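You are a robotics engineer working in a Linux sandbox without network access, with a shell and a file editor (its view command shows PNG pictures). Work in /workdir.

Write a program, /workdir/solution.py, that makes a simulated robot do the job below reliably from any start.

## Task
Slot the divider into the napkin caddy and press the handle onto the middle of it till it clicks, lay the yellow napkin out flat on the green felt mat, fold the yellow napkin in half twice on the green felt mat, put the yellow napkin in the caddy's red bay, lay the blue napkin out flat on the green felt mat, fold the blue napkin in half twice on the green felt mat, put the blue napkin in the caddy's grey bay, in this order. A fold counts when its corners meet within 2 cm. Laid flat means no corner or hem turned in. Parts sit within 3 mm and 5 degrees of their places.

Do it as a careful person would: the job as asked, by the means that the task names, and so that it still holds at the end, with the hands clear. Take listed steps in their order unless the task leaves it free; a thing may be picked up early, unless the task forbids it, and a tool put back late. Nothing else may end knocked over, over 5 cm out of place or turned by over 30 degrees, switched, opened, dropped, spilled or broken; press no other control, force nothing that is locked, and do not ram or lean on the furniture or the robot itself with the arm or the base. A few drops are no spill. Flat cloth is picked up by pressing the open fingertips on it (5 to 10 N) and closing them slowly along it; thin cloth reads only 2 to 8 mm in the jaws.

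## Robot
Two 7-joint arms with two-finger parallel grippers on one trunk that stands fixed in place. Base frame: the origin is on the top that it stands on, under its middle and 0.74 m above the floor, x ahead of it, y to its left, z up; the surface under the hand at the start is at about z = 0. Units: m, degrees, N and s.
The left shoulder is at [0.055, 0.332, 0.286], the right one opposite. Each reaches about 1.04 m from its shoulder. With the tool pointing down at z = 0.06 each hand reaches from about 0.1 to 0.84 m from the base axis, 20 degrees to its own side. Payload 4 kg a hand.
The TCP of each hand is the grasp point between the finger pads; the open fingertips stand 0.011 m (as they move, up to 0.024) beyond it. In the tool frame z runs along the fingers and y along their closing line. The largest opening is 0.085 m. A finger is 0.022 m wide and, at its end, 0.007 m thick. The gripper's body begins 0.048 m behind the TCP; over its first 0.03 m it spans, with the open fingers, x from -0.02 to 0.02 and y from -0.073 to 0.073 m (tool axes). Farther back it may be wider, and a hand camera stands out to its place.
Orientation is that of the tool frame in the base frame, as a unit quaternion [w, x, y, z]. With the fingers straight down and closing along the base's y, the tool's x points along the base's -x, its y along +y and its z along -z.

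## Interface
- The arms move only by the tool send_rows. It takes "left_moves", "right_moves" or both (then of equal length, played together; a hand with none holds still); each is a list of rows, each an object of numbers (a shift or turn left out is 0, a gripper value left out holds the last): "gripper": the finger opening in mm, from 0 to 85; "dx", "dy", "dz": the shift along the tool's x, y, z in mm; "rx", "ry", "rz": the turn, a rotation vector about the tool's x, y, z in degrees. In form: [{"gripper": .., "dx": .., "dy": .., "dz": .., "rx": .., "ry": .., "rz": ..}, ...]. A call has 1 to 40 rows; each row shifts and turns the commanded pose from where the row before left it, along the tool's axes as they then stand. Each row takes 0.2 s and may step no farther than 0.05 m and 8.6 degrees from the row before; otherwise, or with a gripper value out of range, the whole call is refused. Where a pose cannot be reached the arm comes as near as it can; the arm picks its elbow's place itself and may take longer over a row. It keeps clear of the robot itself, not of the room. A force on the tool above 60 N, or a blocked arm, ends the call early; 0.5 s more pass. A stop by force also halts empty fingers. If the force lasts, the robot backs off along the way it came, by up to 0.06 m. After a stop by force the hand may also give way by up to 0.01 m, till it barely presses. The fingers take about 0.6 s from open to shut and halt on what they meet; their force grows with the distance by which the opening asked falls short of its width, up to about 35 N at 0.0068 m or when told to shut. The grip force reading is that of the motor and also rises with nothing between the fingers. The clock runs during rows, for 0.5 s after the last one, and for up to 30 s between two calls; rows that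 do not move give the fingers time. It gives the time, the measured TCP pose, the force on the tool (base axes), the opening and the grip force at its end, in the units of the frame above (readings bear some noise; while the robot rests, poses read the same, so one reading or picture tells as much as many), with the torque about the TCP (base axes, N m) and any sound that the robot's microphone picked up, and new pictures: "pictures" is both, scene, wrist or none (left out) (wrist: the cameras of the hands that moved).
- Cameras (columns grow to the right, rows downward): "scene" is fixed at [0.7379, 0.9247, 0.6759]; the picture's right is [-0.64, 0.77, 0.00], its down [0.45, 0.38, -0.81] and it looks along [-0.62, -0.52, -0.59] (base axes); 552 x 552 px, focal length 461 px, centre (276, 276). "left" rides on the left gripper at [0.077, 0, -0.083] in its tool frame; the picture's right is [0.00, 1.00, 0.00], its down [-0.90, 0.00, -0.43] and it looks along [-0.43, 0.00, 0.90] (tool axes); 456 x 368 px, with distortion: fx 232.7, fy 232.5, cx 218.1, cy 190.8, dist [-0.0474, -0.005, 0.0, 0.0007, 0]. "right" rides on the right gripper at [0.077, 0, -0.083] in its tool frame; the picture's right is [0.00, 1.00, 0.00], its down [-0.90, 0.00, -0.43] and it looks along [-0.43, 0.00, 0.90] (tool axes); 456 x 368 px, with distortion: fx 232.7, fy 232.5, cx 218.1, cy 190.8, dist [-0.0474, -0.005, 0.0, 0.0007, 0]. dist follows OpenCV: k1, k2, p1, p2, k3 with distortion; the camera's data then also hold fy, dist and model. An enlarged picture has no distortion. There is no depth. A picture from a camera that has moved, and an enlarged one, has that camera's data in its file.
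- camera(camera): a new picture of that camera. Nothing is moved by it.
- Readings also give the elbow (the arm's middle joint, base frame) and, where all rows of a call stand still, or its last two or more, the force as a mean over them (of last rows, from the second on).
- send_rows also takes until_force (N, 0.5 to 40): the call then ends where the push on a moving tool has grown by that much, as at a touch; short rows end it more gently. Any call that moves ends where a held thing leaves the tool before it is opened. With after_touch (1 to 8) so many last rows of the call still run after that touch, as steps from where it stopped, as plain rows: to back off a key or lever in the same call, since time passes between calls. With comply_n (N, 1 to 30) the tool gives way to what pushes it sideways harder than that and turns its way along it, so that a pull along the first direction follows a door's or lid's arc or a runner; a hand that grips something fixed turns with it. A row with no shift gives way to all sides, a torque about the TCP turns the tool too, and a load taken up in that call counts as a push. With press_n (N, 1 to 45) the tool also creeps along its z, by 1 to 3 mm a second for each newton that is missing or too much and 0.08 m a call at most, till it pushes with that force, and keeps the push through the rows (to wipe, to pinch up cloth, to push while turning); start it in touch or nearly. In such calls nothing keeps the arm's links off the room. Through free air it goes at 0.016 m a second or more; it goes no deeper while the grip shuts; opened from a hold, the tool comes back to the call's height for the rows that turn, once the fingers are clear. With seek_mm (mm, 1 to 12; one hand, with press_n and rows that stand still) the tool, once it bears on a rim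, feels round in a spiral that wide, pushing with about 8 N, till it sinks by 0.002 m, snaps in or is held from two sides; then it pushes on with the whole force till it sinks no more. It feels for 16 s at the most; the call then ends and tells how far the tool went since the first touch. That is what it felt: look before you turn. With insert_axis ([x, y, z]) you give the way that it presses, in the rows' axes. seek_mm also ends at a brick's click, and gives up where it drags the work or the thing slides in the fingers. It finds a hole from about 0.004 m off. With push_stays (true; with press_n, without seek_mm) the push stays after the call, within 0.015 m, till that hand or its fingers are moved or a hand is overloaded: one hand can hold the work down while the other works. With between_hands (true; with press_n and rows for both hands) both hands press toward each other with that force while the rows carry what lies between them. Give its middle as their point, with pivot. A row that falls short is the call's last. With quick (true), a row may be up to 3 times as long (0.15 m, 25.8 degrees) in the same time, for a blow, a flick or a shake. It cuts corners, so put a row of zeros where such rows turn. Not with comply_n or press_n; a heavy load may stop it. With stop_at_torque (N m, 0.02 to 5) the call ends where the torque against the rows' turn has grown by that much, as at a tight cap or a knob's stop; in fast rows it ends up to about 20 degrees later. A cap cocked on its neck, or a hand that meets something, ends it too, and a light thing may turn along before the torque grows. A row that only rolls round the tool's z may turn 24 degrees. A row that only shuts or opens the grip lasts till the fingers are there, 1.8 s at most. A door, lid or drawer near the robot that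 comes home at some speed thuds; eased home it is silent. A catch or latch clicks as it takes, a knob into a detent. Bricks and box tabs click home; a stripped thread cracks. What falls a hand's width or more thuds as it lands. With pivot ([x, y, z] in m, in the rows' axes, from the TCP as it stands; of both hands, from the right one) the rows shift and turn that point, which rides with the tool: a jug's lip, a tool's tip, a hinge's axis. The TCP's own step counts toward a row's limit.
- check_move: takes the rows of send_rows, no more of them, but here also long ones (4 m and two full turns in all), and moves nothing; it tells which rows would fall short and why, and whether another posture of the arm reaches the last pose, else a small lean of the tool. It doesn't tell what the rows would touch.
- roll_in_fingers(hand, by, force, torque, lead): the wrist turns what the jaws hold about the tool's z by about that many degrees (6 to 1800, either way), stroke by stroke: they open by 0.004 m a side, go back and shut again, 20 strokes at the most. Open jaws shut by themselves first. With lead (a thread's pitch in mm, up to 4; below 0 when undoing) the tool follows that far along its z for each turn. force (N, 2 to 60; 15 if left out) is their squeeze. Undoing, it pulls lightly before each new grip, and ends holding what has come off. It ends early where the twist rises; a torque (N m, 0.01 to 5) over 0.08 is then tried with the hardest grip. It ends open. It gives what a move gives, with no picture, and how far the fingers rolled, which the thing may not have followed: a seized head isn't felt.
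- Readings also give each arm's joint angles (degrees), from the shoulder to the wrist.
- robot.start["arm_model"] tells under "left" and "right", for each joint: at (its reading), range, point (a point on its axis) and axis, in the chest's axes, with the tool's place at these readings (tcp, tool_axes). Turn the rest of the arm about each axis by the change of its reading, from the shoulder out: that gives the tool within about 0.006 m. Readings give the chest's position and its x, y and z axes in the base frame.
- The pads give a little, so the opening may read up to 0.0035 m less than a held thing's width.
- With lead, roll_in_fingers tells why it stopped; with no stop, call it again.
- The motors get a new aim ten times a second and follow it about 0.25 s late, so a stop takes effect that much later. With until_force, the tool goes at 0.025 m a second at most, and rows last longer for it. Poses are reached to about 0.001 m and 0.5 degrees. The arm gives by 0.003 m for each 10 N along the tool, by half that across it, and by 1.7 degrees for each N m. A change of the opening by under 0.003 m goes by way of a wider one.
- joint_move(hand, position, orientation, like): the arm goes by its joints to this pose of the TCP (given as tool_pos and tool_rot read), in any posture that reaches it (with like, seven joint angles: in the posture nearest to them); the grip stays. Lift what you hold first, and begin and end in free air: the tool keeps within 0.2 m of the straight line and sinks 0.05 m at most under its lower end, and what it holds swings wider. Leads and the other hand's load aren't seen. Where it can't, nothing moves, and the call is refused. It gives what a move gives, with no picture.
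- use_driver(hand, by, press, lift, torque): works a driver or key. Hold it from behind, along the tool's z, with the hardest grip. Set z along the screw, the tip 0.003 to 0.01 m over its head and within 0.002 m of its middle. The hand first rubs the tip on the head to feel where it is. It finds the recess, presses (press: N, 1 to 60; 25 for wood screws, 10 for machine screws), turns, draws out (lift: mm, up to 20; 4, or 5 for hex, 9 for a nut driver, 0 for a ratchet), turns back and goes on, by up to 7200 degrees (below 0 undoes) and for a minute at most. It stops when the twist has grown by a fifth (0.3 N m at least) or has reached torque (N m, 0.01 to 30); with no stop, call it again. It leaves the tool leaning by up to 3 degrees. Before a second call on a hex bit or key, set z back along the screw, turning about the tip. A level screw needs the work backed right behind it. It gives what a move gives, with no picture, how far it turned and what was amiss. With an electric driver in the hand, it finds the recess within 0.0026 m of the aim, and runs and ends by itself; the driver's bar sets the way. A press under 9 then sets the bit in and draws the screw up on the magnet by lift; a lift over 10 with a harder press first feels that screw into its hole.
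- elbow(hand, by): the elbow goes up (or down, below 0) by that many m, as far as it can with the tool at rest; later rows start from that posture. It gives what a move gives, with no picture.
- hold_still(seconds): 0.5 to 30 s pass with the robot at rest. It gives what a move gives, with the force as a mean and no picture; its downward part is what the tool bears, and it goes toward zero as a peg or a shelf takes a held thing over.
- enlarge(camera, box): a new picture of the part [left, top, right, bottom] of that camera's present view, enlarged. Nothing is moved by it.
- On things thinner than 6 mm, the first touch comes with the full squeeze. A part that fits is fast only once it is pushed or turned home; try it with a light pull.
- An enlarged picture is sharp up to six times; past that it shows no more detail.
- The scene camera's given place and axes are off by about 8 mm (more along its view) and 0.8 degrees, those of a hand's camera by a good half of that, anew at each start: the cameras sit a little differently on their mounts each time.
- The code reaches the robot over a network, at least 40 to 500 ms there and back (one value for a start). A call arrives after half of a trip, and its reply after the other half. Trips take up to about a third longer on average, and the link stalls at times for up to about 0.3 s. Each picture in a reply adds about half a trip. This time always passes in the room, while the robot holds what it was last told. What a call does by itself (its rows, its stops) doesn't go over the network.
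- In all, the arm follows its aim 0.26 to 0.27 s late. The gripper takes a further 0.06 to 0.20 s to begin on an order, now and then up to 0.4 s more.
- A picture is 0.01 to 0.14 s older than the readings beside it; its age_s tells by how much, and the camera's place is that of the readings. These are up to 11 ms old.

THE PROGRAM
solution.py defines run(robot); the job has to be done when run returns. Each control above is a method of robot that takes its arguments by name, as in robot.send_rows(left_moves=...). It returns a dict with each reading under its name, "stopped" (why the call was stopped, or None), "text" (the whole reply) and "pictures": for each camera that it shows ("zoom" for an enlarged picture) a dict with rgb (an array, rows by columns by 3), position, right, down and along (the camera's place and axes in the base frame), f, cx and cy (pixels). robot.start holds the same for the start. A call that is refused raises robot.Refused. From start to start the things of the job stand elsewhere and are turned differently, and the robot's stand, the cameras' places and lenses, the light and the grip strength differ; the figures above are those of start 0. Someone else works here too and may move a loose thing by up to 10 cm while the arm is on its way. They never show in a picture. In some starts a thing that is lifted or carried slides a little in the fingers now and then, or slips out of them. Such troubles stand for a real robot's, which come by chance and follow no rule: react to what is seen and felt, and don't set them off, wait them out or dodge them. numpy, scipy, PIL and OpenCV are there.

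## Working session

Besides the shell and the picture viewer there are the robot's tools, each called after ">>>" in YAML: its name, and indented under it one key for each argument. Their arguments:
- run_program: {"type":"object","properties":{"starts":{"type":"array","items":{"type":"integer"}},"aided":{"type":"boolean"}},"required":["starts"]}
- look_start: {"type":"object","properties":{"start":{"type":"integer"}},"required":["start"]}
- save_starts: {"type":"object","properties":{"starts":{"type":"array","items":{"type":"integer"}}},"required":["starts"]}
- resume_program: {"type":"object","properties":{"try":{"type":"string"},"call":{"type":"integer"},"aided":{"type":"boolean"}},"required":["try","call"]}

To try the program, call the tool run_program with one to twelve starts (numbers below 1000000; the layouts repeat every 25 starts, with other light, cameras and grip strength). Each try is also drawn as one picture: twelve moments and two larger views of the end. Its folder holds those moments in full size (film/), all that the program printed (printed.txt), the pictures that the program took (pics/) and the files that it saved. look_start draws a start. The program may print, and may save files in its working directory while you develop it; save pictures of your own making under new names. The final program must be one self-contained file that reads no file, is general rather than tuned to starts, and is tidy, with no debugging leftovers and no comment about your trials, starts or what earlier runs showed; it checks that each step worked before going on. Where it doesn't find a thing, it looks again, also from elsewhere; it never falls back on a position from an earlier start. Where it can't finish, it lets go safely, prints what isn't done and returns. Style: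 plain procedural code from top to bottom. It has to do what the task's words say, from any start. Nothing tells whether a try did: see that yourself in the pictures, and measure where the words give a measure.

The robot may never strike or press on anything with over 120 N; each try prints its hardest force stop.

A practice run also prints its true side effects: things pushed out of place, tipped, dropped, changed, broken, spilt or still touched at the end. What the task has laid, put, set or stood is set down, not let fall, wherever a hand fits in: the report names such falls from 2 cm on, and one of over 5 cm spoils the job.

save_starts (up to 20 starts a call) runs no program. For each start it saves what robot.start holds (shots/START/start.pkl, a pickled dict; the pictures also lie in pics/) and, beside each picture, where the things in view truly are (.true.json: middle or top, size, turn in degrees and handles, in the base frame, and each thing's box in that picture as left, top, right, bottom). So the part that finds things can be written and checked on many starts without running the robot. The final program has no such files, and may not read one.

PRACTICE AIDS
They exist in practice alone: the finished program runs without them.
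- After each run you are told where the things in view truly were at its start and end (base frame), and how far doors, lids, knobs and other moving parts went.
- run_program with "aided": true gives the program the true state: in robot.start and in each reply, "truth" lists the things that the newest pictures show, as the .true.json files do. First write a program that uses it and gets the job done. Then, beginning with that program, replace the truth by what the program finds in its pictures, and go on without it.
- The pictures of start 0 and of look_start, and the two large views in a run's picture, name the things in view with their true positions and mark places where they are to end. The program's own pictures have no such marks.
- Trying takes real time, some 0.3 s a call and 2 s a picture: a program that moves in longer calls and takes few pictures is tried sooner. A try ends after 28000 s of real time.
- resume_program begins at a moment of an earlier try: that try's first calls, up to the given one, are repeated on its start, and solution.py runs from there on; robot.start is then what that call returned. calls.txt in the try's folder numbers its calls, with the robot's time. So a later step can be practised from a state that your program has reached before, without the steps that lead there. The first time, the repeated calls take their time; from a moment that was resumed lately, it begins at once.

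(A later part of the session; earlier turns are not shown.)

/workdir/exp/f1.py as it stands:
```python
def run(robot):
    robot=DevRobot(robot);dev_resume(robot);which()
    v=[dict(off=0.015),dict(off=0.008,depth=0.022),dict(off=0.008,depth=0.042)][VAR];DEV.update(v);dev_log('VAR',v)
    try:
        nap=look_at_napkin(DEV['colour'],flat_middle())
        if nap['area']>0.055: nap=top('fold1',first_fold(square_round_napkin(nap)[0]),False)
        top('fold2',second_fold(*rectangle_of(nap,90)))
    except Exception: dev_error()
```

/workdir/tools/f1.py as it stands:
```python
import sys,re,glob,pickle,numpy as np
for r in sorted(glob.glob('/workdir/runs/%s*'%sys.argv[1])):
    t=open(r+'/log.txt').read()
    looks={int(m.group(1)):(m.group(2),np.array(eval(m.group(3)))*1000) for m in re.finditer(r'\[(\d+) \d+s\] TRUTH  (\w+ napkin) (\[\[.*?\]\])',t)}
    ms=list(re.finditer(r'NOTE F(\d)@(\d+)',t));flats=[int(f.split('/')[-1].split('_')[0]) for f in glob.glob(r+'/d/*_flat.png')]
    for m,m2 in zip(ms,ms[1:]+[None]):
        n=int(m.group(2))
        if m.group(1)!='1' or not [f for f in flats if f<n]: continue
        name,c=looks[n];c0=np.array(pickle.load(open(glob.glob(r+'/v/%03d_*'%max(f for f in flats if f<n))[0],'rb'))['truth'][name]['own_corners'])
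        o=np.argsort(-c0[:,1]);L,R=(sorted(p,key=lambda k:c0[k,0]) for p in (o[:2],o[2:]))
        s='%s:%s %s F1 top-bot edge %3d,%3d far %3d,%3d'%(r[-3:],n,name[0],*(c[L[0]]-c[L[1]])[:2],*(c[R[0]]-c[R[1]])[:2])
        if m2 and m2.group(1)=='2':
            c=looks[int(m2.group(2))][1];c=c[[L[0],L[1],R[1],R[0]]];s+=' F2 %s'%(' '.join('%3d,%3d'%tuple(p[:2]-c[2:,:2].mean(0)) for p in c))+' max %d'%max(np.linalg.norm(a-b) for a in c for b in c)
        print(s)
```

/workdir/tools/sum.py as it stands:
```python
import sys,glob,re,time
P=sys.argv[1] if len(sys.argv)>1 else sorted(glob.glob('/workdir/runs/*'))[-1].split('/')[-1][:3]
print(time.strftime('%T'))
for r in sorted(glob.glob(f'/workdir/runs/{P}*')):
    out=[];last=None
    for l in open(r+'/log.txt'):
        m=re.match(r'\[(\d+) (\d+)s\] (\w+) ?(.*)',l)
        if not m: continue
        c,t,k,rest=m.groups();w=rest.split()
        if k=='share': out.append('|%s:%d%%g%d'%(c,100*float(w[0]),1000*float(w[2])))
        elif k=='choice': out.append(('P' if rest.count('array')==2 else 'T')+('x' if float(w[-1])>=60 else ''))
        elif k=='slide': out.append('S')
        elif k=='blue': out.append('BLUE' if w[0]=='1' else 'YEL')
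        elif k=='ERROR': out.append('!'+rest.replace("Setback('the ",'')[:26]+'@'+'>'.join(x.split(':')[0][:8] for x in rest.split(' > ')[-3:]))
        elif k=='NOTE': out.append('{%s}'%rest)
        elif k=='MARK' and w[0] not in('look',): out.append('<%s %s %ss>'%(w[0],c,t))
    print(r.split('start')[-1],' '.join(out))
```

>>> run_program:
  starts: [806,808,811,812,814,815,817,819,820,821,822,823]
  aided: true

```text
start 806: the program ran to its end; ended at 551 s after 213 calls; force stops 0; side effects: none; picture: runs/073_start806/film.png
truly, at the start (base frame, m): napkin caddy middle [0.235, 0.677, 0.02], turned 93.0 degrees; caddy divider middle [0.15, 0.673, 0.044], turned 93.0 degrees; caddy handle middle [0.325, 0.682, 0.017], turned 103.0 degrees; yellow napkin middle [0.372, 0.165, 0.02], its own corners [[0.413, 0.069, 0.001], [0.431, 0.152, 0.001], [0.286, 0.242, 0.005], [0.305, 0.11, 0.001]], 30% lying open; green felt mat top [0.25, 0.375, 0.003], turned 90.0 degrees; caddy's red bay top [0.326, 0.682, 0.006], turned 93.0 degrees; blue napkin middle [0.127, 0.087, 0.017], its own corners [[0.132, 0.047, 0.001], [0.028, 0.117, 0.006], [0.069, 0.206, 0.005], [0.238, 0.091, 0.001]], 39% lying open; caddy's grey bay top [0.144, 0.673, 0.006], turned 93.0 degrees; teal sock middle [0.27, -0.11, 0.004], its own corners (two of the hem, then the upper outer ends) [[0.413, -0.142, 0.005], [0.276, -0.044, 0.005], [0.119, -0.122, 0.006], [0.147, -0.172, 0.007]], the middle of its top edge [0.299, -0.114, 0.001], 100% lying open; teal sock middle [0.27, -0.215, 0.004], its own corners (two of the hem, then the upper outer ends) [[0.413, -0.247, 0.005], [0.276, -0.149, 0.005], [0.119, -0.227, 0.006], [0.147, -0.277, 0.007]], the middle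 of its top edge [0.299, -0.219, 0.001], 100% lying open
truly, at the end (base frame, m): napkin caddy middle [0.235, 0.677, 0.02], turned 93.0 degrees; caddy divider middle [0.15, 0.673, 0.044], turned 93.0 degrees; caddy handle middle [0.144, 0.672, 0.058], turned 103.0 degrees; yellow napkin middle [0.32, 0.696, 0.013], its own corners [[0.265, 0.764, 0.007], [0.262, 0.749, 0.007], [0.27, 0.766, 0.025], [0.273, 0.764, 0.01]], 27% lying open; green felt mat top [0.25, 0.375, 0.003], turned 90.0 degrees; caddy's red bay top [0.326, 0.682, 0.006], turned 93.0 degrees; blue napkin middle [0.127, 0.087, 0.017], its own corners [[0.132, 0.047, 0.001], [0.028, 0.117, 0.006], [0.07, 0.206, 0.005], [0.238, 0.091, 0.001]], 39% lying open; caddy's grey bay top [0.144, 0.673, 0.006], turned 93.0 degrees; teal sock middle [0.27, -0.11, 0.004], its own corners (two of the hem, then the upper outer ends) [[0.413, -0.142, 0.005], [0.276, -0.044, 0.005], [0.119, -0.122, 0.006], [0.147, -0.172, 0.007]], the middle of its top edge [0.299, -0.114, 0.001], 100% lying open; teal sock middle [0.27, -0.215, 0.004], its own corners (two of the hem, then the upper outer ends) [[0.413, -0.247, 0.005], [0.276, -0.149, 0.005], [0.119, -0.227, 0.006], [0.147, -0.277, 0.007]], the middle of its top edge [0.299, -0.219, 0.001], 100% lying open
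Setback: stopped in row 3 (left hand): the held thing left the tool; the commanded pose is now the measured one

start 808: the program ran to its end; ended at 478 s after 189 calls; force stops 0; side effects: none; picture: runs/073_start808/film.png
truly, at the start (base frame, m): napkin caddy middle [0.253, 0.674, 0.02], turned 91.0 degrees; caddy divider middle [0.168, 0.672, 0.044], turned 91.0 degrees; caddy handle middle [0.343, 0.676, 0.017], turned 101.0 degrees; yellow napkin middle [0.348, 0.108, 0.014], its own corners [[0.34, 0.005, 0.001], [0.413, 0.085, 0.001], [0.273, 0.205, 0.011], [0.293, 0.067, 0.001]], 35% lying open; green felt mat top [0.25, 0.375, 0.003], turned 90.0 degrees; caddy's red bay top [0.344, 0.676, 0.006], turned 91.0 degrees; blue napkin middle [0.126, 0.089, 0.016], its own corners [[0.138, 0.056, 0.001], [0.039, 0.107, 0.007], [0.041, 0.185, 0.016], [0.238, 0.124, 0.001]], 38% lying open; caddy's grey bay top [0.162, 0.672, 0.006], turned 91.0 degrees; teal sock middle [0.27, -0.11, 0.004], its own corners (two of the hem, then the upper outer ends) [[0.413, -0.142, 0.005], [0.276, -0.044, 0.005], [0.119, -0.122, 0.006], [0.147, -0.172, 0.007]], the middle of its top edge [0.299, -0.114, 0.001], 100% lying open; teal sock middle [0.27, -0.215, 0.004], its own corners (two of the hem, then the upper outer ends) [[0.413, -0.247, 0.005], [0.276, -0.149, 0.005], [0.119, -0.227, 0.006], [0.147, -0.277, 0.007]], the middle of its top edge [0.299, -0.219, 0.001], 100% lying open
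truly, at the end (base frame, m): napkin caddy middle [0.253, 0.674, 0.02], turned 91.0 degrees; caddy divider middle [0.168, 0.672, 0.044], turned 91.0 degrees; caddy handle middle [0.162, 0.673, 0.058], turned 101.0 degrees; yellow napkin middle [0.185, 0.501, 0.017], its own corners [[0.216, 0.477, 0.004], [0.19, 0.522, 0.029], [0.114, 0.515, 0.019], [0.209, 0.53, 0.003]], 22% lying open; green felt mat top [0.25, 0.375, 0.003], turned 90.0 degrees; caddy's red bay top [0.344, 0.676, 0.006], turned 91.0 degrees; blue napkin middle [0.126, 0.089, 0.016], its own corners [[0.138, 0.056, 0.001], [0.039, 0.107, 0.007], [0.041, 0.185, 0.016], [0.238, 0.124, 0.001]], 38% lying open; caddy's grey bay top [0.162, 0.672, 0.006], turned 91.0 degrees; teal sock middle [0.27, -0.11, 0.004], its own corners (two of the hem, then the upper outer ends) [[0.413, -0.142, 0.005], [0.276, -0.044, 0.005], [0.119, -0.122, 0.006], [0.147, -0.172, 0.007]], the middle of its top edge [0.299, -0.114, 0.001], 100% lying open; teal sock middle [0.27, -0.215, 0.004], its own corners (two of the hem, then the upper outer ends) [[0.413, -0.247, 0.005], [0.276, -0.149, 0.005], [0.119, -0.227, 0.006], [0.147, -0.277, 0.007]], the middle of its top edge [0.299, -0.219, 0.001], 100% lying open
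Setback: stopped in row 17 (right hand): the held thing left the tool; the commanded pose is now the measured one

start 811: the program ran to its end; ended at 450 s after 185 calls; force stops 0; side effects: none; picture: runs/073_start811/film.png
truly, at the start (base frame, m): napkin caddy middle [0.173, 0.718, 0.02], turned 89.0 degrees; caddy divider middle [0.088, 0.719, 0.044], turned 89.0 degrees; caddy handle middle [0.263, 0.717, 0.017], turned 99.0 degrees; yellow napkin middle [0.334, 0.181, 0.016], its own corners [[0.375, 0.086, 0.001], [0.403, 0.187, 0.001], [0.222, 0.253, 0.007], [0.315, 0.1, 0.001]], 32% lying open; green felt mat top [0.2, 0.425, 0.003], turned 90.0 degrees; caddy's red bay top [0.264, 0.717, 0.006], turned 89.0 degrees; blue napkin middle [0.049, 0.144, 0.017], its own corners [[0.051, 0.111, 0.003], [-0.05, 0.148, 0.029], [0.002, 0.274, 0.001], [0.162, 0.17, 0.001]], 39% lying open; caddy's grey bay top [0.082, 0.719, 0.006], turned 89.0 degrees; teal sock middle [0.22, -0.06, 0.004], its own corners (two of the hem, then the upper outer ends) [[0.363, -0.092, 0.005], [0.226, 0.006, 0.005], [0.069, -0.072, 0.006], [0.097, -0.122, 0.007]], the middle of its top edge [0.249, -0.064, 0.001], 100% lying open
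truly, at the end (base frame, m): napkin caddy middle [0.173, 0.718, 0.02], turned 89.0 degrees; caddy divider middle [0.088, 0.719, 0.044], turned 89.0 degrees; caddy handle middle [0.083, 0.72, 0.058], turned 99.0 degrees; yellow napkin middle [0.269, 0.441, 0.005], its own corners [[0.157, 0.292, 0.004], [0.426, 0.338, 0.001], [0.389, 0.534, 0.004], [0.124, 0.494, 0.004]], 87% lying open; green felt mat top [0.2, 0.425, 0.003], turned 90.0 degrees; caddy's red bay top [0.264, 0.717, 0.006], turned 89.0 degrees; blue napkin middle [0.049, 0.144, 0.017], its own corners [[0.051, 0.111, 0.003], [-0.05, 0.148, 0.029], [0.002, 0.274, 0.001], [0.162, 0.17, 0.001]], 39% lying open; teal sock middle [0.22, -0.06, 0.004], its own corners (two of the hem, then the upper outer ends) [[0.363, -0.092, 0.005], [0.226, 0.006, 0.005], [0.069, -0.072, 0.006], [0.097, -0.122, 0.007]], the middle of its top edge [0.249, -0.064, 0.001], 100% lying open; teal sock middle [0.22, -0.165, 0.004], its own corners (two of the hem, then the upper outer ends) [[0.363, -0.197, 0.005], [0.226, -0.099, 0.005], [0.069, -0.177, 0.006], [0.097, -0.227, 0.007]], the middle of its top edge [0.249, -0.169, 0.001], 100% lying open
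Setback: stopped in row 4 (right hand): the held thing left the tool; the commanded pose is now the measured one
Setback while letting go: the right hand fell short of its aim
Setback: the right hand has no cloth

start 812: the program ran to its end; ended at 364 s after 145 calls; force stops 0; side effects: none; picture: runs/073_start812/film.png
truly, at the start (base frame, m): napkin caddy middle [0.124, 0.73, 0.02], turned -82.0 degrees; caddy divider middle [0.208, 0.742, 0.044], turned -82.0 degrees; caddy handle middle [0.034, 0.718, 0.017], turned -72.0 degrees; yellow napkin middle [0.323, 0.159, 0.018], its own corners [[0.341, 0.05, 0.006], [0.364, 0.141, 0.001], [0.237, 0.251, 0.004], [0.269, 0.116, 0.001]], 27% lying open; green felt mat top [0.2, 0.425, 0.003], turned 90.0 degrees; caddy's red bay top [0.034, 0.718, 0.006], turned -82.0 degrees; blue napkin middle [0.039, 0.126, 0.015], its own corners [[0.047, 0.109, 0.004], [-0.054, 0.132, 0.023], [-0.053, 0.214, 0.001], [0.138, 0.17, 0.001]], 37% lying open; caddy's grey bay top [0.213, 0.743, 0.006], turned -82.0 degrees; teal sock middle [0.22, -0.06, 0.004], its own corners (two of the hem, then the upper outer ends) [[0.363, -0.092, 0.005], [0.226, 0.006, 0.005], [0.069, -0.072, 0.006], [0.097, -0.122, 0.007]], the middle of its top edge [0.249, -0.064, 0.001], 100% lying open; teal sock middle [0.22, -0.165, 0.004], its own corners (two of the hem, then the upper outer ends) [[0.363, -0.197, 0.005], [0.226, -0.099, 0.005], [0.069, -0.177, 0.006], [0.097, -0.227, 0.007]], the middle of its top edge [0.249, -0.169, 0.001], 100% lying open
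truly, at the end (base frame, m): napkin caddy middle [0.124, 0.73, 0.02], turned -82.0 degrees; caddy divider middle [0.208, 0.742, 0.044], turned -82.0 degrees; caddy handle middle [0.214, 0.743, 0.058], turned -72.0 degrees; yellow napkin middle [0.029, 0.722, 0.009], its own corners [[-0.041, 0.785, 0.007], [-0.039, 0.777, 0.007], [-0.036, 0.779, 0.018], [-0.033, 0.785, 0.009]], 27% lying open; green felt mat top [0.2, 0.425, 0.003], turned 90.0 degrees; caddy's red bay top [0.034, 0.718, 0.006], turned -82.0 degrees; blue napkin middle [0.039, 0.126, 0.015], its own corners [[0.047, 0.109, 0.004], [-0.054, 0.132, 0.023], [-0.053, 0.214, 0.001], [0.138, 0.17, 0.001]], 37% lying open; caddy's grey bay top [0.213, 0.743, 0.006], turned -82.0 degrees; teal sock middle [0.22, -0.06, 0.004], its own corners (two of the hem, then the upper outer ends) [[0.363, -0.092, 0.005], [0.226, 0.006, 0.005], [0.069, -0.072, 0.006], [0.097, -0.122, 0.007]], the middle of its top edge [0.249, -0.064, 0.001], 100% lying open; teal sock middle [0.22, -0.165, 0.004], its own corners (two of the hem, then the upper outer ends) [[0.363, -0.197, 0.005], [0.226, -0.099, 0.005], [0.069, -0.177, 0.006], [0.097, -0.227, 0.007]], the middle of its top edge [0.249, -0.169, 0.001], 100% lying open

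start 814: the program ran to its end; ended at 511 s after 201 calls; force stops 0; side effects: none; picture: runs/073_start814/film.png
truly, at the start (base frame, m): napkin caddy middle [0.24, 0.678, 0.02], turned 88.0 degrees; caddy divider middle [0.155, 0.682, 0.044], turned 88.0 degrees; caddy handle middle [0.33, 0.674, 0.017], turned 98.0 degrees; yellow napkin middle [0.382, 0.142, 0.016], its own corners [[0.432, 0.046, 0.001], [0.454, 0.121, 0.001], [0.273, 0.188, 0.015], [0.352, 0.093, 0.001]], 33% lying open; green felt mat top [0.25, 0.375, 0.003], turned 90.0 degrees; caddy's red bay top [0.33, 0.674, 0.006], turned 88.0 degrees; blue napkin middle [0.139, 0.054, 0.017], its own corners [[0.152, 0.021, 0.001], [0.065, 0.094, 0.012], [0.071, 0.16, 0.001], [0.255, 0.074, 0.001]], 38% lying open; caddy's grey bay top [0.149, 0.682, 0.006], turned 88.0 degrees; teal sock middle [0.27, -0.11, 0.004], its own corners (two of the hem, then the upper outer ends) [[0.413, -0.142, 0.005], [0.276, -0.044, 0.005], [0.119, -0.122, 0.006], [0.147, -0.172, 0.007]], the middle of its top edge [0.299, -0.114, 0.001], 100% lying open; teal sock middle [0.27, -0.215, 0.004], its own corners (two of the hem, then the upper outer ends) [[0.413, -0.247, 0.005], [0.276, -0.149, 0.005], [0.119, -0.227, 0.006], [0.147, -0.277, 0.007]], the middle of its top edge [0.299, -0.219, 0.001], 100% lying open
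truly, at the end (base frame, m): napkin caddy middle [0.24, 0.678, 0.02], turned 88.0 degrees; caddy divider middle [0.155, 0.682, 0.044], turned 88.0 degrees; caddy handle middle [0.15, 0.682, 0.058], turned 98.0 degrees; yellow napkin middle [0.232, 0.369, 0.009], its own corners [[0.252, 0.193, 0.001], [0.275, 0.384, 0.005], [0.2, 0.468, 0.005], [0.361, 0.399, 0.004]], 47% lying open; green felt mat top [0.25, 0.375, 0.003], turned 90.0 degrees; caddy's red bay top [0.33, 0.674, 0.006], turned 88.0 degrees; blue napkin middle [0.139, 0.054, 0.017], its own corners [[0.152, 0.021, 0.001], [0.065, 0.094, 0.012], [0.071, 0.16, 0.001], [0.255, 0.074, 0.001]], 38% lying open; caddy's grey bay top [0.149, 0.682, 0.006], turned 88.0 degrees; teal sock middle [0.27, -0.11, 0.004], its own corners (two of the hem, then the upper outer ends) [[0.413, -0.142, 0.005], [0.276, -0.044, 0.005], [0.119, -0.122, 0.006], [0.147, -0.172, 0.007]], the middle of its top edge [0.299, -0.114, 0.001], 100% lying open; teal sock middle [0.27, -0.215, 0.004], its own corners (two of the hem, then the upper outer ends) [[0.413, -0.247, 0.005], [0.276, -0.149, 0.005], [0.119, -0.227, 0.006], [0.147, -0.277, 0.007]], the middle of its top edge [0.299, -0.219, 0.001], 100% lying open

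start 815: the program ran to its end; ended at 407 s after 177 calls; force stops 0; side effects: none; picture: runs/073_start815/film.png
truly, at the start (base frame, m): napkin caddy middle [0.231, 0.672, 0.02], turned 90.0 degrees; caddy divider middle [0.146, 0.672, 0.044], turned 90.0 degrees; caddy handle middle [0.321, 0.672, 0.017], turned 100.0 degrees; yellow napkin middle [0.356, 0.083, 0.016], its own corners [[0.363, -0.022, 0.001], [0.411, 0.061, 0.001], [0.266, 0.169, 0.006], [0.32, 0.014, 0.001]], 32% lying open; green felt mat top [0.25, 0.375, 0.003], turned 90.0 degrees; caddy's red bay top [0.322, 0.672, 0.006], turned 90.0 degrees; blue napkin middle [0.126, 0.089, 0.017], its own corners [[0.127, 0.08, 0.002], [0.053, 0.146, 0.001], [0.076, 0.19, 0.001], [0.228, 0.107, 0.001]], 32% lying open; caddy's grey bay top [0.14, 0.672, 0.006], turned 90.0 degrees; teal sock middle [0.27, -0.11, 0.004], its own corners (two of the hem, then the upper outer ends) [[0.413, -0.142, 0.005], [0.276, -0.044, 0.005], [0.119, -0.122, 0.006], [0.147, -0.172, 0.007]], the middle of its top edge [0.299, -0.114, 0.001], 100% lying open; teal sock middle [0.27, -0.215, 0.004], its own corners (two of the hem, then the upper outer ends) [[0.413, -0.247, 0.005], [0.276, -0.149, 0.005], [0.119, -0.227, 0.006], [0.147, -0.277, 0.007]], the middle of its top edge [0.299, -0.219, 0.001], 100% lying open
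truly, at the end (base frame, m): napkin caddy middle [0.231, 0.672, 0.02], turned 90.0 degrees; caddy divider middle [0.146, 0.672, 0.044], turned 90.0 degrees; caddy handle middle [0.142, 0.672, 0.058], turned 100.0 degrees; yellow napkin middle [0.32, 0.678, 0.009], its own corners [[0.26, 0.745, 0.007], [0.261, 0.751, 0.007], [0.264, 0.752, 0.009], [0.258, 0.743, 0.009]], 28% lying open; green felt mat top [0.25, 0.375, 0.003], turned 90.0 degrees; caddy's red bay top [0.322, 0.672, 0.006], turned 90.0 degrees; blue napkin middle [0.126, 0.089, 0.017], its own corners [[0.127, 0.08, 0.002], [0.053, 0.146, 0.001], [0.076, 0.19, 0.001], [0.228, 0.107, 0.001]], 32% lying open; caddy's grey bay top [0.14, 0.672, 0.006], turned 90.0 degrees; teal sock middle [0.27, -0.11, 0.004], its own corners (two of the hem, then the upper outer ends) [[0.413, -0.142, 0.005], [0.276, -0.044, 0.005], [0.119, -0.122, 0.006], [0.147, -0.172, 0.007]], the middle of its top edge [0.299, -0.114, 0.001], 100% lying open; teal sock middle [0.27, -0.215, 0.004], its own corners (two of the hem, then the upper outer ends) [[0.413, -0.247, 0.005], [0.276, -0.149, 0.005], [0.119, -0.227, 0.006], [0.147, -0.277, 0.007]], the middle of its top edge [0.299, -0.219, 0.001], 100% lying open

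start 817: the program ran to its end; ended at 427 s after 168 calls; force stops 0; side effects: none; picture: runs/073_start817/film.png
truly, at the start (base frame, m): napkin caddy middle [0.259, 0.669, 0.02], turned 92.0 degrees; caddy divider middle [0.174, 0.666, 0.044], turned 92.0 degrees; caddy handle middle [0.349, 0.672, 0.017], turned 102.0 degrees; yellow napkin middle [0.403, 0.111, 0.018], its own corners [[0.413, 0.015, 0.001], [0.472, 0.099, 0.001], [0.304, 0.193, 0.005], [0.344, 0.067, 0.004]], 27% lying open; green felt mat top [0.25, 0.375, 0.003], turned 90.0 degrees; caddy's red bay top [0.35, 0.672, 0.006], turned 92.0 degrees; blue napkin middle [0.121, 0.068, 0.016], its own corners [[0.118, 0.039, 0.001], [0.037, 0.103, 0.014], [0.082, 0.188, 0.001], [0.235, 0.071, 0.001]], 37% lying open; caddy's grey bay top [0.169, 0.666, 0.006], turned 92.0 degrees; teal sock middle [0.27, -0.11, 0.004], its own corners (two of the hem, then the upper outer ends) [[0.413, -0.142, 0.005], [0.276, -0.044, 0.005], [0.119, -0.122, 0.006], [0.147, -0.172, 0.007]], the middle of its top edge [0.299, -0.114, 0.001], 100% lying open; teal sock middle [0.27, -0.215, 0.004], its own corners (two of the hem, then the upper outer ends) [[0.413, -0.247, 0.005], [0.276, -0.149, 0.005], [0.119, -0.227, 0.006], [0.147, -0.277, 0.007]], the middle of its top edge [0.299, -0.219, 0.001], 100% lying open
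truly, at the end (base frame, m): napkin caddy middle [0.259, 0.669, 0.02], turned 92.0 degrees; caddy divider middle [0.174, 0.666, 0.044], turned 92.0 degrees; caddy handle middle [0.169, 0.666, 0.058], turned 102.0 degrees; yellow napkin middle [0.345, 0.67, 0.01], its own corners [[0.296, 0.744, 0.007], [0.281, 0.722, 0.007], [0.283, 0.738, 0.017], [0.283, 0.74, 0.011]], 26% lying open; green felt mat top [0.25, 0.375, 0.003], turned 90.0 degrees; caddy's red bay top [0.35, 0.672, 0.006], turned 92.0 degrees; blue napkin middle [0.121, 0.068, 0.016], its own corners [[0.118, 0.039, 0.001], [0.037, 0.103, 0.014], [0.082, 0.188, 0.001], [0.235, 0.071, 0.001]], 37% lying open; caddy's grey bay top [0.169, 0.666, 0.006], turned 92.0 degrees; teal sock middle [0.27, -0.11, 0.004], its own corners (two of the hem, then the upper outer ends) [[0.413, -0.142, 0.005], [0.276, -0.044, 0.005], [0.119, -0.122, 0.006], [0.147, -0.172, 0.007]], the middle of its top edge [0.299, -0.114, 0.001], 100% lying open; teal sock middle [0.27, -0.215, 0.004], its own corners (two of the hem, then the upper outer ends) [[0.413, -0.247, 0.005], [0.276, -0.149, 0.005], [0.119, -0.227, 0.006], [0.147, -0.277, 0.007]], the middle of its top edge [0.299, -0.219, 0.001], 100% lying open

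start 819: the program ran to its end; ended at 449 s after 176 calls; force stops 0; side effects: none; picture: runs/073_start819/film.png
truly, at the start (base frame, m): napkin caddy middle [0.18, 0.725, 0.02], turned 94.0 degrees; caddy divider middle [0.095, 0.72, 0.044], turned 94.0 degrees; caddy handle middle [0.27, 0.731, 0.017], turned 104.0 degrees; yellow napkin middle [0.334, 0.145, 0.018], its own corners [[0.347, 0.042, 0.001], [0.384, 0.124, 0.001], [0.259, 0.236, 0.004], [0.288, 0.112, 0.001]], 32% lying open; green felt mat top [0.2, 0.425, 0.003], turned 90.0 degrees; caddy's red bay top [0.27, 0.731, 0.006], turned 94.0 degrees; blue napkin middle [0.054, 0.13, 0.017], its own corners [[0.047, 0.086, 0.004], [-0.024, 0.167, 0.014], [-0.01, 0.245, 0.001], [0.138, 0.134, 0.002]], 36% lying open; caddy's grey bay top [0.089, 0.719, 0.006], turned 94.0 degrees; teal sock middle [0.22, -0.06, 0.004], its own corners (two of the hem, then the upper outer ends) [[0.363, -0.092, 0.005], [0.226, 0.006, 0.005], [0.069, -0.072, 0.006], [0.097, -0.122, 0.007]], the middle of its top edge [0.249, -0.064, 0.001], 100% lying open; teal sock middle [0.22, -0.165, 0.004], its own corners (two of the hem, then the upper outer ends) [[0.363, -0.197, 0.005], [0.226, -0.099, 0.005], [0.069, -0.177, 0.006], [0.097, -0.227, 0.007]], the middle of its top edge [0.249, -0.169, 0.001], 100% lying open
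truly, at the end (base frame, m): napkin caddy middle [0.18, 0.725, 0.02], turned 94.0 degrees; caddy divider middle [0.095, 0.72, 0.044], turned 94.0 degrees; caddy handle middle [0.09, 0.719, 0.058], turned 104.0 degrees; yellow napkin middle [0.264, 0.735, 0.009], its own corners [[0.203, 0.806, 0.007], [0.201, 0.796, 0.007], [0.199, 0.798, 0.011], [0.212, 0.804, 0.011]], 28% lying open; green felt mat top [0.2, 0.425, 0.003], turned 90.0 degrees; caddy's red bay top [0.27, 0.731, 0.006], turned 94.0 degrees; blue napkin middle [0.054, 0.13, 0.017], its own corners [[0.047, 0.086, 0.004], [-0.024, 0.167, 0.014], [-0.01, 0.245, 0.001], [0.138, 0.134, 0.002]], 36% lying open; caddy's grey bay top [0.089, 0.719, 0.006], turned 94.0 degrees; teal sock middle [0.22, -0.06, 0.004], its own corners (two of the hem, then the upper outer ends) [[0.363, -0.092, 0.005], [0.226, 0.006, 0.005], [0.069, -0.072, 0.006], [0.097, -0.122, 0.007]], the middle of its top edge [0.249, -0.064, 0.001], 100% lying open; teal sock middle [0.22, -0.165, 0.004], its own corners (two of the hem, then the upper outer ends) [[0.363, -0.197, 0.005], [0.226, -0.099, 0.005], [0.069, -0.177, 0.006], [0.097, -0.227, 0.007]], the middle of its top edge [0.249, -0.169, 0.001], 100% lying open

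start 820: the program ran to its end; ended at 427 s after 182 calls; force stops 0; side effects: none; picture: runs/073_start820/film.png
truly, at the start (base frame, m): napkin caddy middle [0.25, 0.679, 0.02], turned 93.0 degrees; caddy divider middle [0.165, 0.675, 0.044], turned 93.0 degrees; caddy handle middle [0.34, 0.683, 0.017], turned 103.0 degrees; yellow napkin middle [0.385, 0.081, 0.018], its own corners [[0.376, -0.02, 0.001], [0.412, 0.059, 0.002], [0.328, 0.189, 0.006], [0.335, 0.058, 0.001]], 28% lying open; green felt mat top [0.25, 0.375, 0.003], turned 90.0 degrees; caddy's red bay top [0.341, 0.683, 0.006], turned 93.0 degrees; blue napkin middle [0.122, 0.086, 0.015], its own corners [[0.109, 0.03, 0.001], [0.031, 0.125, 0.001], [0.068, 0.18, 0.003], [0.192, 0.112, 0.001]], 38% lying open; caddy's grey bay top [0.16, 0.675, 0.006], turned 93.0 degrees; teal sock middle [0.27, -0.11, 0.004], its own corners (two of the hem, then the upper outer ends) [[0.413, -0.142, 0.005], [0.276, -0.044, 0.005], [0.119, -0.122, 0.006], [0.147, -0.172, 0.007]], the middle of its top edge [0.299, -0.114, 0.001], 100% lying open; teal sock middle [0.27, -0.215, 0.004], its own corners (two of the hem, then the upper outer ends) [[0.413, -0.247, 0.005], [0.276, -0.149, 0.005], [0.119, -0.227, 0.006], [0.147, -0.277, 0.007]], the middle of its top edge [0.299, -0.219, 0.001], 100% lying open
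truly, at the end (base frame, m): napkin caddy middle [0.25, 0.679, 0.02], turned 93.0 degrees; caddy divider middle [0.165, 0.675, 0.044], turned 93.0 degrees; caddy handle middle [0.159, 0.675, 0.058], turned 103.0 degrees; yellow napkin middle [0.344, 0.684, 0.01], its own corners [[0.28, 0.752, 0.007], [0.276, 0.742, 0.007], [0.282, 0.745, 0.018], [0.285, 0.748, 0.008]], 27% lying open; green felt mat top [0.25, 0.375, 0.003], turned 90.0 degrees; caddy's red bay top [0.341, 0.683, 0.006], turned 93.0 degrees; blue napkin middle [0.122, 0.086, 0.015], its own corners [[0.109, 0.03, 0.001], [0.031, 0.125, 0.001], [0.068, 0.18, 0.003], [0.191, 0.111, 0.001]], 38% lying open; caddy's grey bay top [0.16, 0.675, 0.006], turned 93.0 degrees; teal sock middle [0.27, -0.11, 0.004], its own corners (two of the hem, then the upper outer ends) [[0.413, -0.142, 0.005], [0.276, -0.044, 0.005], [0.119, -0.122, 0.006], [0.147, -0.172, 0.007]], the middle of its top edge [0.299, -0.114, 0.001], 100% lying open; teal sock middle [0.27, -0.215, 0.004], its own corners (two of the hem, then the upper outer ends) [[0.413, -0.247, 0.005], [0.276, -0.149, 0.005], [0.119, -0.227, 0.006], [0.147, -0.277, 0.007]], the middle of its top edge [0.299, -0.219, 0.001], 100% lying open

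start 821: the program ran to its end; ended at 443 s after 164 calls; force stops 0; side effects: none; picture: runs/073_start821/film.png
truly, at the start (base frame, m): napkin caddy middle [0.238, 0.724, 0.02], turned 91.0 degrees; caddy divider middle [0.153, 0.722, 0.044], turned 91.0 degrees; caddy handle middle [0.328, 0.725, 0.017], turned 101.0 degrees; yellow napkin middle [0.391, 0.218, 0.02], its own corners [[0.366, 0.123, 0.001], [0.416, 0.196, 0.001], [0.331, 0.312, 0.006], [0.36, 0.178, 0.001]], 26% lying open; green felt mat top [0.25, 0.425, 0.003], turned 90.0 degrees; caddy's red bay top [0.328, 0.725, 0.006], turned 91.0 degrees; blue napkin middle [0.153, 0.113, 0.017], its own corners [[0.162, 0.085, 0.004], [0.069, 0.114, 0.029], [0.079, 0.203, 0.001], [0.251, 0.147, 0.001]], 33% lying open; caddy's grey bay top [0.147, 0.722, 0.006], turned 91.0 degrees; teal sock middle [0.27, -0.06, 0.004], its own corners (two of the hem, then the upper outer ends) [[0.413, -0.092, 0.005], [0.276, 0.006, 0.005], [0.119, -0.072, 0.006], [0.147, -0.122, 0.007]], the middle of its top edge [0.299, -0.064, 0.001], 100% lying open; teal sock middle [0.27, -0.165, 0.004], its own corners (two of the hem, then the upper outer ends) [[0.413, -0.197, 0.005], [0.276, -0.099, 0.005], [0.119, -0.177, 0.006], [0.147, -0.227, 0.007]], the middle of its top edge [0.299, -0.169, 0.001], 100% lying open
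truly, at the end (base frame, m): napkin caddy middle [0.238, 0.724, 0.02], turned 91.0 degrees; caddy divider middle [0.153, 0.722, 0.044], turned 91.0 degrees; caddy handle middle [0.148, 0.723, 0.058], turned 101.0 degrees; yellow napkin middle [0.355, 0.487, 0.016], its own corners [[0.405, 0.474, 0.007], [0.284, 0.47, 0.012], [0.365, 0.361, 0.013], [0.337, 0.515, 0.018]], 29% lying open; green felt mat top [0.25, 0.425, 0.003], turned 90.0 degrees; caddy's red bay top [0.328, 0.725, 0.006], turned 91.0 degrees; blue napkin middle [0.153, 0.113, 0.017], its own corners [[0.162, 0.085, 0.004], [0.069, 0.114, 0.029], [0.079, 0.203, 0.001], [0.251, 0.147, 0.001]], 33% lying open; caddy's grey bay top [0.147, 0.722, 0.006], turned 91.0 degrees; teal sock middle [0.27, -0.06, 0.004], its own corners (two of the hem, then the upper outer ends) [[0.413, -0.092, 0.005], [0.276, 0.006, 0.005], [0.119, -0.072, 0.006], [0.147, -0.122, 0.007]], the middle of its top edge [0.299, -0.064, 0.001], 100% lying open; teal sock middle [0.27, -0.165, 0.004], its own corners (two of the hem, then the upper outer ends) [[0.413, -0.197, 0.005], [0.276, -0.099, 0.005], [0.119, -0.177, 0.006], [0.147, -0.227, 0.007]], the middle of its top edge [0.299, -0.169, 0.001], 100% lying open
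Setback: stopped in row 22 (right hand): the held thing left the tool; the commanded pose is now the measured one

start 822: the program ran to its end; ended at 523 s after 198 calls; force stops 0; side effects: none; picture: runs/073_start822/film.png
truly, at the start (base frame, m): napkin caddy middle [0.171, 0.723, 0.02], turned 90.0 degrees; caddy divider middle [0.086, 0.723, 0.044], turned 90.0 degrees; caddy handle middle [0.261, 0.723, 0.017], turned 100.0 degrees; yellow napkin middle [0.316, 0.193, 0.02], its own corners [[0.322, 0.101, 0.001], [0.343, 0.192, 0.006], [0.232, 0.282, 0.006], [0.284, 0.13, 0.001]], 29% lying open; green felt mat top [0.2, 0.425, 0.003], turned 90.0 degrees; caddy's red bay top [0.262, 0.723, 0.006], turned 90.0 degrees; blue napkin middle [0.102, 0.104, 0.015], its own corners [[0.112, 0.046, 0.001], [0.019, 0.137, 0.006], [0.027, 0.21, 0.006], [0.207, 0.11, 0.001]], 41% lying open; caddy's grey bay top [0.081, 0.723, 0.006], turned 90.0 degrees; teal sock middle [0.22, -0.06, 0.004], its own corners (two of the hem, then the upper outer ends) [[0.363, -0.092, 0.005], [0.226, 0.006, 0.005], [0.069, -0.072, 0.006], [0.097, -0.122, 0.007]], the middle of its top edge [0.249, -0.064, 0.001], 100% lying open; teal sock middle [0.22, -0.165, 0.004], its own corners (two of the hem, then the upper outer ends) [[0.363, -0.197, 0.005], [0.226, -0.099, 0.005], [0.069, -0.177, 0.006], [0.097, -0.227, 0.007]], the middle of its top edge [0.249, -0.169, 0.001], 100% lying open
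truly, at the end (base frame, m): napkin caddy middle [0.171, 0.723, 0.02], turned 90.0 degrees; caddy divider middle [0.086, 0.723, 0.044], turned 90.0 degrees; caddy handle middle [0.082, 0.722, 0.058], turned 100.0 degrees; yellow napkin middle [0.261, 0.734, 0.013], its own corners [[0.221, 0.807, 0.013], [0.204, 0.803, 0.021], [0.211, 0.794, 0.008], [0.209, 0.798, 0.007]], 26% lying open; green felt mat top [0.2, 0.425, 0.003], turned 90.0 degrees; caddy's red bay top [0.262, 0.723, 0.006], turned 90.0 degrees; blue napkin middle [0.102, 0.104, 0.015], its own corners [[0.112, 0.046, 0.001], [0.019, 0.137, 0.006], [0.027, 0.21, 0.006], [0.207, 0.11, 0.001]], 41% lying open; caddy's grey bay top [0.081, 0.723, 0.006], turned 90.0 degrees; teal sock middle [0.22, -0.06, 0.004], its own corners (two of the hem, then the upper outer ends) [[0.363, -0.092, 0.005], [0.226, 0.006, 0.005], [0.069, -0.072, 0.006], [0.097, -0.122, 0.007]], the middle of its top edge [0.249, -0.064, 0.001], 100% lying open; teal sock middle [0.22, -0.165, 0.004], its own corners (two of the hem, then the upper outer ends) [[0.363, -0.197, 0.005], [0.226, -0.099, 0.005], [0.069, -0.177, 0.006], [0.097, -0.227, 0.007]], the middle of its top edge [0.249, -0.169, 0.001], 100% lying open

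start 823: the program ran to its end; ended at 490 s after 195 calls; force stops 0; side effects: none; picture: runs/073_start823/film.png
truly, at the start (base frame, m): napkin caddy middle [0.179, 0.733, 0.02], turned 89.0 degrees; caddy divider middle [0.094, 0.735, 0.044], turned 89.0 degrees; caddy handle middle [0.269, 0.731, 0.017], turned 99.0 degrees; yellow napkin middle [0.332, 0.228, 0.018], its own corners [[0.328, 0.128, 0.002], [0.365, 0.202, 0.001], [0.273, 0.337, 0.007], [0.279, 0.2, 0.001]], 31% lying open; green felt mat top [0.2, 0.425, 0.003], turned 90.0 degrees; caddy's red bay top [0.27, 0.731, 0.006], turned 89.0 degrees; blue napkin middle [0.065, 0.148, 0.016], its own corners [[0.068, 0.134, 0.001], [-0.012, 0.195, 0.02], [0.013, 0.252, 0.003], [0.176, 0.157, 0.001]], 36% lying open; caddy's grey bay top [0.089, 0.735, 0.006], turned 89.0 degrees; teal sock middle [0.22, -0.06, 0.004], its own corners (two of the hem, then the upper outer ends) [[0.363, -0.092, 0.005], [0.226, 0.006, 0.005], [0.069, -0.072, 0.006], [0.097, -0.122, 0.007]], the middle of its top edge [0.249, -0.064, 0.001], 100% lying open; teal sock middle [0.22, -0.165, 0.004], its own corners (two of the hem, then the upper outer ends) [[0.363, -0.197, 0.005], [0.226, -0.099, 0.005], [0.069, -0.177, 0.006], [0.097, -0.227, 0.007]], the middle of its top edge [0.249, -0.169, 0.001], 100% lying open
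truly, at the end (base frame, m): napkin caddy middle [0.179, 0.733, 0.02], turned 89.0 degrees; caddy divider middle [0.094, 0.735, 0.044], turned 89.0 degrees; caddy handle middle [0.09, 0.736, 0.058], turned 99.0 degrees; yellow napkin middle [0.315, 0.488, 0.015], its own corners [[0.33, 0.428, 0.01], [0.364, 0.434, 0.004], [0.331, 0.401, 0.004], [0.342, 0.399, 0.004]], 24% lying open; green felt mat top [0.2, 0.425, 0.003], turned 90.0 degrees; caddy's red bay top [0.27, 0.731, 0.006], turned 89.0 degrees; blue napkin middle [0.065, 0.148, 0.016], its own corners [[0.068, 0.134, 0.001], [-0.012, 0.195, 0.02], [0.013, 0.252, 0.003], [0.176, 0.157, 0.001]], 36% lying open; caddy's grey bay top [0.089, 0.735, 0.006], turned 89.0 degrees; teal sock middle [0.22, -0.06, 0.004], its own corners (two of the hem, then the upper outer ends) [[0.363, -0.092, 0.005], [0.226, 0.006, 0.005], [0.069, -0.072, 0.006], [0.097, -0.122, 0.007]], the middle of its top edge [0.249, -0.064, 0.001], 100% lying open; teal sock middle [0.22, -0.165, 0.004], its own corners (two of the hem, then the upper outer ends) [[0.363, -0.197, 0.005], [0.226, -0.099, 0.005], [0.069, -0.177, 0.006], [0.097, -0.227, 0.007]], the middle of its top edge [0.249, -0.169, 0.001], 100% lying open
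```

```bash
cd /workdir && python3 tools/sum.py 073 | sed 's/|[0-9]*:/|/g; s/!TimeoutError.*//'; python3 tools/f1.py 073
```

```text
02:43:53
806 |28%g202 T |45%g154 P |52%g164 P |53%g159 P |52%g171 P |36%g198 T !Setback('stopped in row 3 @trail>move>play |38%g208 P |85%g29 S |98%g12 S |97%g7 S |99%g5 {a 0:-248,26 1:-242,26 2:31,18 3:20,8} {b 0:-248,2 1:-242,2 2:30,-1 3:21,-11} {F1@162 9 17} {rect 276 131 g4} {depth 23} {W 0.0018} {end 6 -2 135} {F2@177 15} {rect 141 135 g6 b7} {ov 17 -1 10 10} {end -12 -1 135} {ov 25 13 34 24} {end 12 -3 136} {PU 21 ov 25 13 34 24} {end 3 -3 136} {W 0.0032} {H 41 0.0032} <hang 199 528s> {L 47} {BAY 26} {rect 134 139 g7 b8} 
808 |31%g180 T |35%g215 P |50%g169 P |90%g39 S |97%g19 S |99%g16 S |99%g15 S |98%g18 S |99%g16 P |94%g18 S |99%g17 S |98%g17 S |99%g16 S |99%g17 S |98%g17 S |100%g16 P !Setback('stopped in row 17@shift>move>play 
811 |29%g197 P |34%g182 T {again 0.001} |39%g167 P |48%g174 P |75%g47 S |80%g43 S |83%g42 S |84%g41 S |83%g41 P !Setback('stopped in row 4 @spread_b>move>play !right hand fell short of i@Setback(>clear_ha>play |80%g49 P {again 0.001 0.0011} !right hand has no cloth') @spread_b>pinch>check_ho |80%g50 P |82%g40 S |83%g40 S |85%g39 S 
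812 |24%g213 T |37%g198 P |65%g104 P |91%g26 S |97%g6 {a 0:-250,26 1:-239,20 2:26,19 3:22,9} {b 0:-250,0 1:-239,-3 2:25,-1 3:22,-9} {F1@93 10 20} {rect 275 133 g5} {depth 23} {W 0.0021} {end 2 -1 132} {F2@107 13} {rect 139 135 g5 b7} {ov 23 10 23 23} {end 1 -5 131} {ov 24 11 29 27} {end 8 -6 132} {PU 20 ov 24 11 29 27} {end 0 -6 132} {W 0.0029} {H 51 0.0029} <hang 131 336s> {L 46} {BAY 13} {rect 137 135 g4 b7} 
814 |30%g198 T |35%g185 T |39%g169 P |54%g166 Px P |91%g20 S |96%g9 S |97%g10 S |98%g5 S |98%g6 {a 0:-249,26 1:-237,21 2:23,21 3:22,12} {b 0:-250,3 1:-238,-3 2:24,-1 3:22,-9} {F1@129 8 20} {rect 274 131 g7} {depth 22} {W 0.002} {end 8 2 135} {F2@143 14} {rect 142 135 g5 b8} {ov 18 0 10 14} {end -13 -8 144} {ov 28 9 28 28} {end 5 6 124} {ov 16 2 23 22} {end 10 9 128} {PU 24 ov 12 2 19 18} {end -1 1 147} {W 0.0036} {H 47 0.0033} <hang 168 422s> {L 44} {BAY 52} {rect 105 135 g10 b21} {F2@188 238} {rect 154 234 g75 b18} {rect 154 234 g75} |42%g179 P 
815 |29%g194 T {again 0.0007} |37%g124 P |64%g153 P |89%g20 S |97%g10 S |96%g9 S |96%g6 S |97%g5 {a 0:-248,28 1:-247,27 2:30,12 3:26,22} {b 0:-249,4 1:-248,3 2:30,-10 3:26,0} {F1@125 2 10} {rect 273 135 g4} {depth 23} {W 0.0021} {end 11 6 135} {F2@140 11} {rect 138 137 g4 b10} {ov 15 16 20 16} {end 2 -1 145} {ov 20 21 26 24} {end 11 0 146} {PU 13 ov 20 20 26 24} {end 2 0 146} {W 0.0033} {H 21 0.0025} <hang 162 383s> {L 13} {BAY 10} {rect 138 138 g3 b10} 
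817 |23%g217 T |33%g213 P |47%g151 P |89%g23 S |98%g9 S |96%g10 S |98%g4 S |99%g3 {a 0:-261,15 1:-249,20 2:22,25 3:16,27} {b 0:-262,-9 1:-250,-3 2:21,0 3:16,3} {F1@120 5 18} {rect 277 131 g3} {depth 16} {W 0.0022} {end 15 -8 134} {F2@134 25} {rect 137 134 g6 b3} {ov 30 10 29 27} {end 6 -5 135} {PU 26 ov 30 10 28 27} {end 0 -5 135} {W 0.0031} {H 46 0.0029} <hang 154 405s> {L 33} {BAY 26} {rect 136 133 g7 b3} 
819 |29%g178 T |36%g154 P |53%g151 P |54%g146 P |93%g27 S |97%g12 S |97%g8 S |98%g6 {a 0:-248,27 1:-244,27 2:26,21 3:20,8} {b 0:-249,1 1:-245,1 2:27,0 3:20,-14} {F1@124 5 14} {rect 275 135 g4} {depth 22} {W 0.0019} {end 4 1 134} {F2@138 18} {rect 139 137 g5 b8} {ov 23 14 16 21} {end 0 -5 137} {ov 28 19 25 27} {end 12 -5 138} {PU 16 ov 28 19 25 27} {end 4 -5 138} {W 0.0038} {H 35 0.003} <hang 161 419s> {L 42} {BAY 14} {rect 139 133 g4 b8} 
820 |25%g194 T |49%g165 P |51%g159 P |54%g149 P |96%g12 S |97%g9 S |96%g9 S |97%g7 S |99%g8 {a 0:-250,25 1:-246,22 2:27,18 3:12,7} {b 0:-252,1 1:-248,-1 2:26,-1 3:10,-11} {F1@132 5 24} {rect 275 131 g10} {depth 21} {W 0.002} {end 8 0 136} {F2@146 14} {rect 140 135 g6 b6} {ov 10 -1 4 6} {end -3 10 140} {ov 20 11 20 17} {end 15 13 139} {PU 14 ov 20 11 20 17} {end 5 14 139} {W 0.0035} {H 27 0.0035} <hang 168 403s> {L 27} {BAY 13} {rect 138 136 g4 b7} 
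821 |23%g213 T |33%g194 P |31%g209 T |34%g179 T |35%g190 P |44%g140 P |73%g77 P !Setback('stopped in row 22@spread_b>move>play |48%g178 P {again 0.0013} |47%g162 T |31%g218 T 
822 |27%g202 T |38%g179 P |38%g123 T |50%g143 P {again 0.0013} |59%g170 P |85%g32 S |96%g12 S |96%g11 S |94%g13 S |98%g6 {a 0:31,9 1:27,23 2:-247,23 3:-245,26} {b 0:33,-16 1:26,0 2:-245,0 3:-243,1} {F1@147 2 16} {rect 274 134 g5} {depth 22} {W 0.0021} {end 9 -3 134} {F2@161 16} {rect 140 135 g6 b14} {ov 22 14 13 17} {end -4 -2 134} {ov 26 24 13 14} {end 14 0 131} {PU 16 ov 26 23 13 13} {end 5 0 131} {W 0.0037} {H 43 0.0038} <hang 184 498s> {L 44} {BAY 19} {rect 139 136 g4 b11} 
823 |29%g188 T |37%g151 P |45%g133 P |51%g171 T |59%g120 P {again 0.0009} |52%g180 P {again 0.0001} |89%g21 S |96%g9 S |96%g10 S |95%g9 S |98%g4 {a 0:26,16 1:26,25 2:-250,28 3:-250,26} {b 0:25,-6 1:26,2 2:-250,3 3:-251,2} {F1@170 1 12} {rect 276 135 g4} {depth 21} {W 0.0024} {end 19 0 136} {F2@184 15} {rect 143 136 g7 b17} {rect 143 136 g7} |25%g198 T 
806:162 y F1 top-bot edge   9, 10 far   6,  0 F2   0, -1   0,-11   7, -2  -7,  2 max 15
812:93 y F1 top-bot edge   3,  8 far  11, -5 F2  -2,  0   3, -6   4,  0  -4,  0 max 13
814:129 y F1 top-bot edge   1,  8 far  12, -6 F2  -2,  0   2, -9   6, -1  -6,  1 max 14
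815:125 y F1 top-bot edge  -1,  9 far  -1,  2 F2  -6,  3   0, -5   0, -1   0,  1 max 11
817:120 y F1 top-bot edge   5, -2 far  12,  6 F2   4,  7   3,  6  10, -7 -10,  7 max 25
819:124 y F1 top-bot edge   6, 13 far   4,  0 F2  -4,  4   3,-12   5, -1  -5,  1 max 18
820:132 y F1 top-bot edge  16,  9 far   5,  1 F2  -3, -2   0, -7   6, -2  -6,  2 max 14
822:147 y F1 top-bot edge  -3, 16 far  -2, -2 F2  -2,  3   6,-10   1, -1  -1,  1 max 16
823:170 y F1 top-bot edge   4,  9 far   1,  0 F2  -7,  5  -2, -4   4, -5  -4,  5 max 15
```

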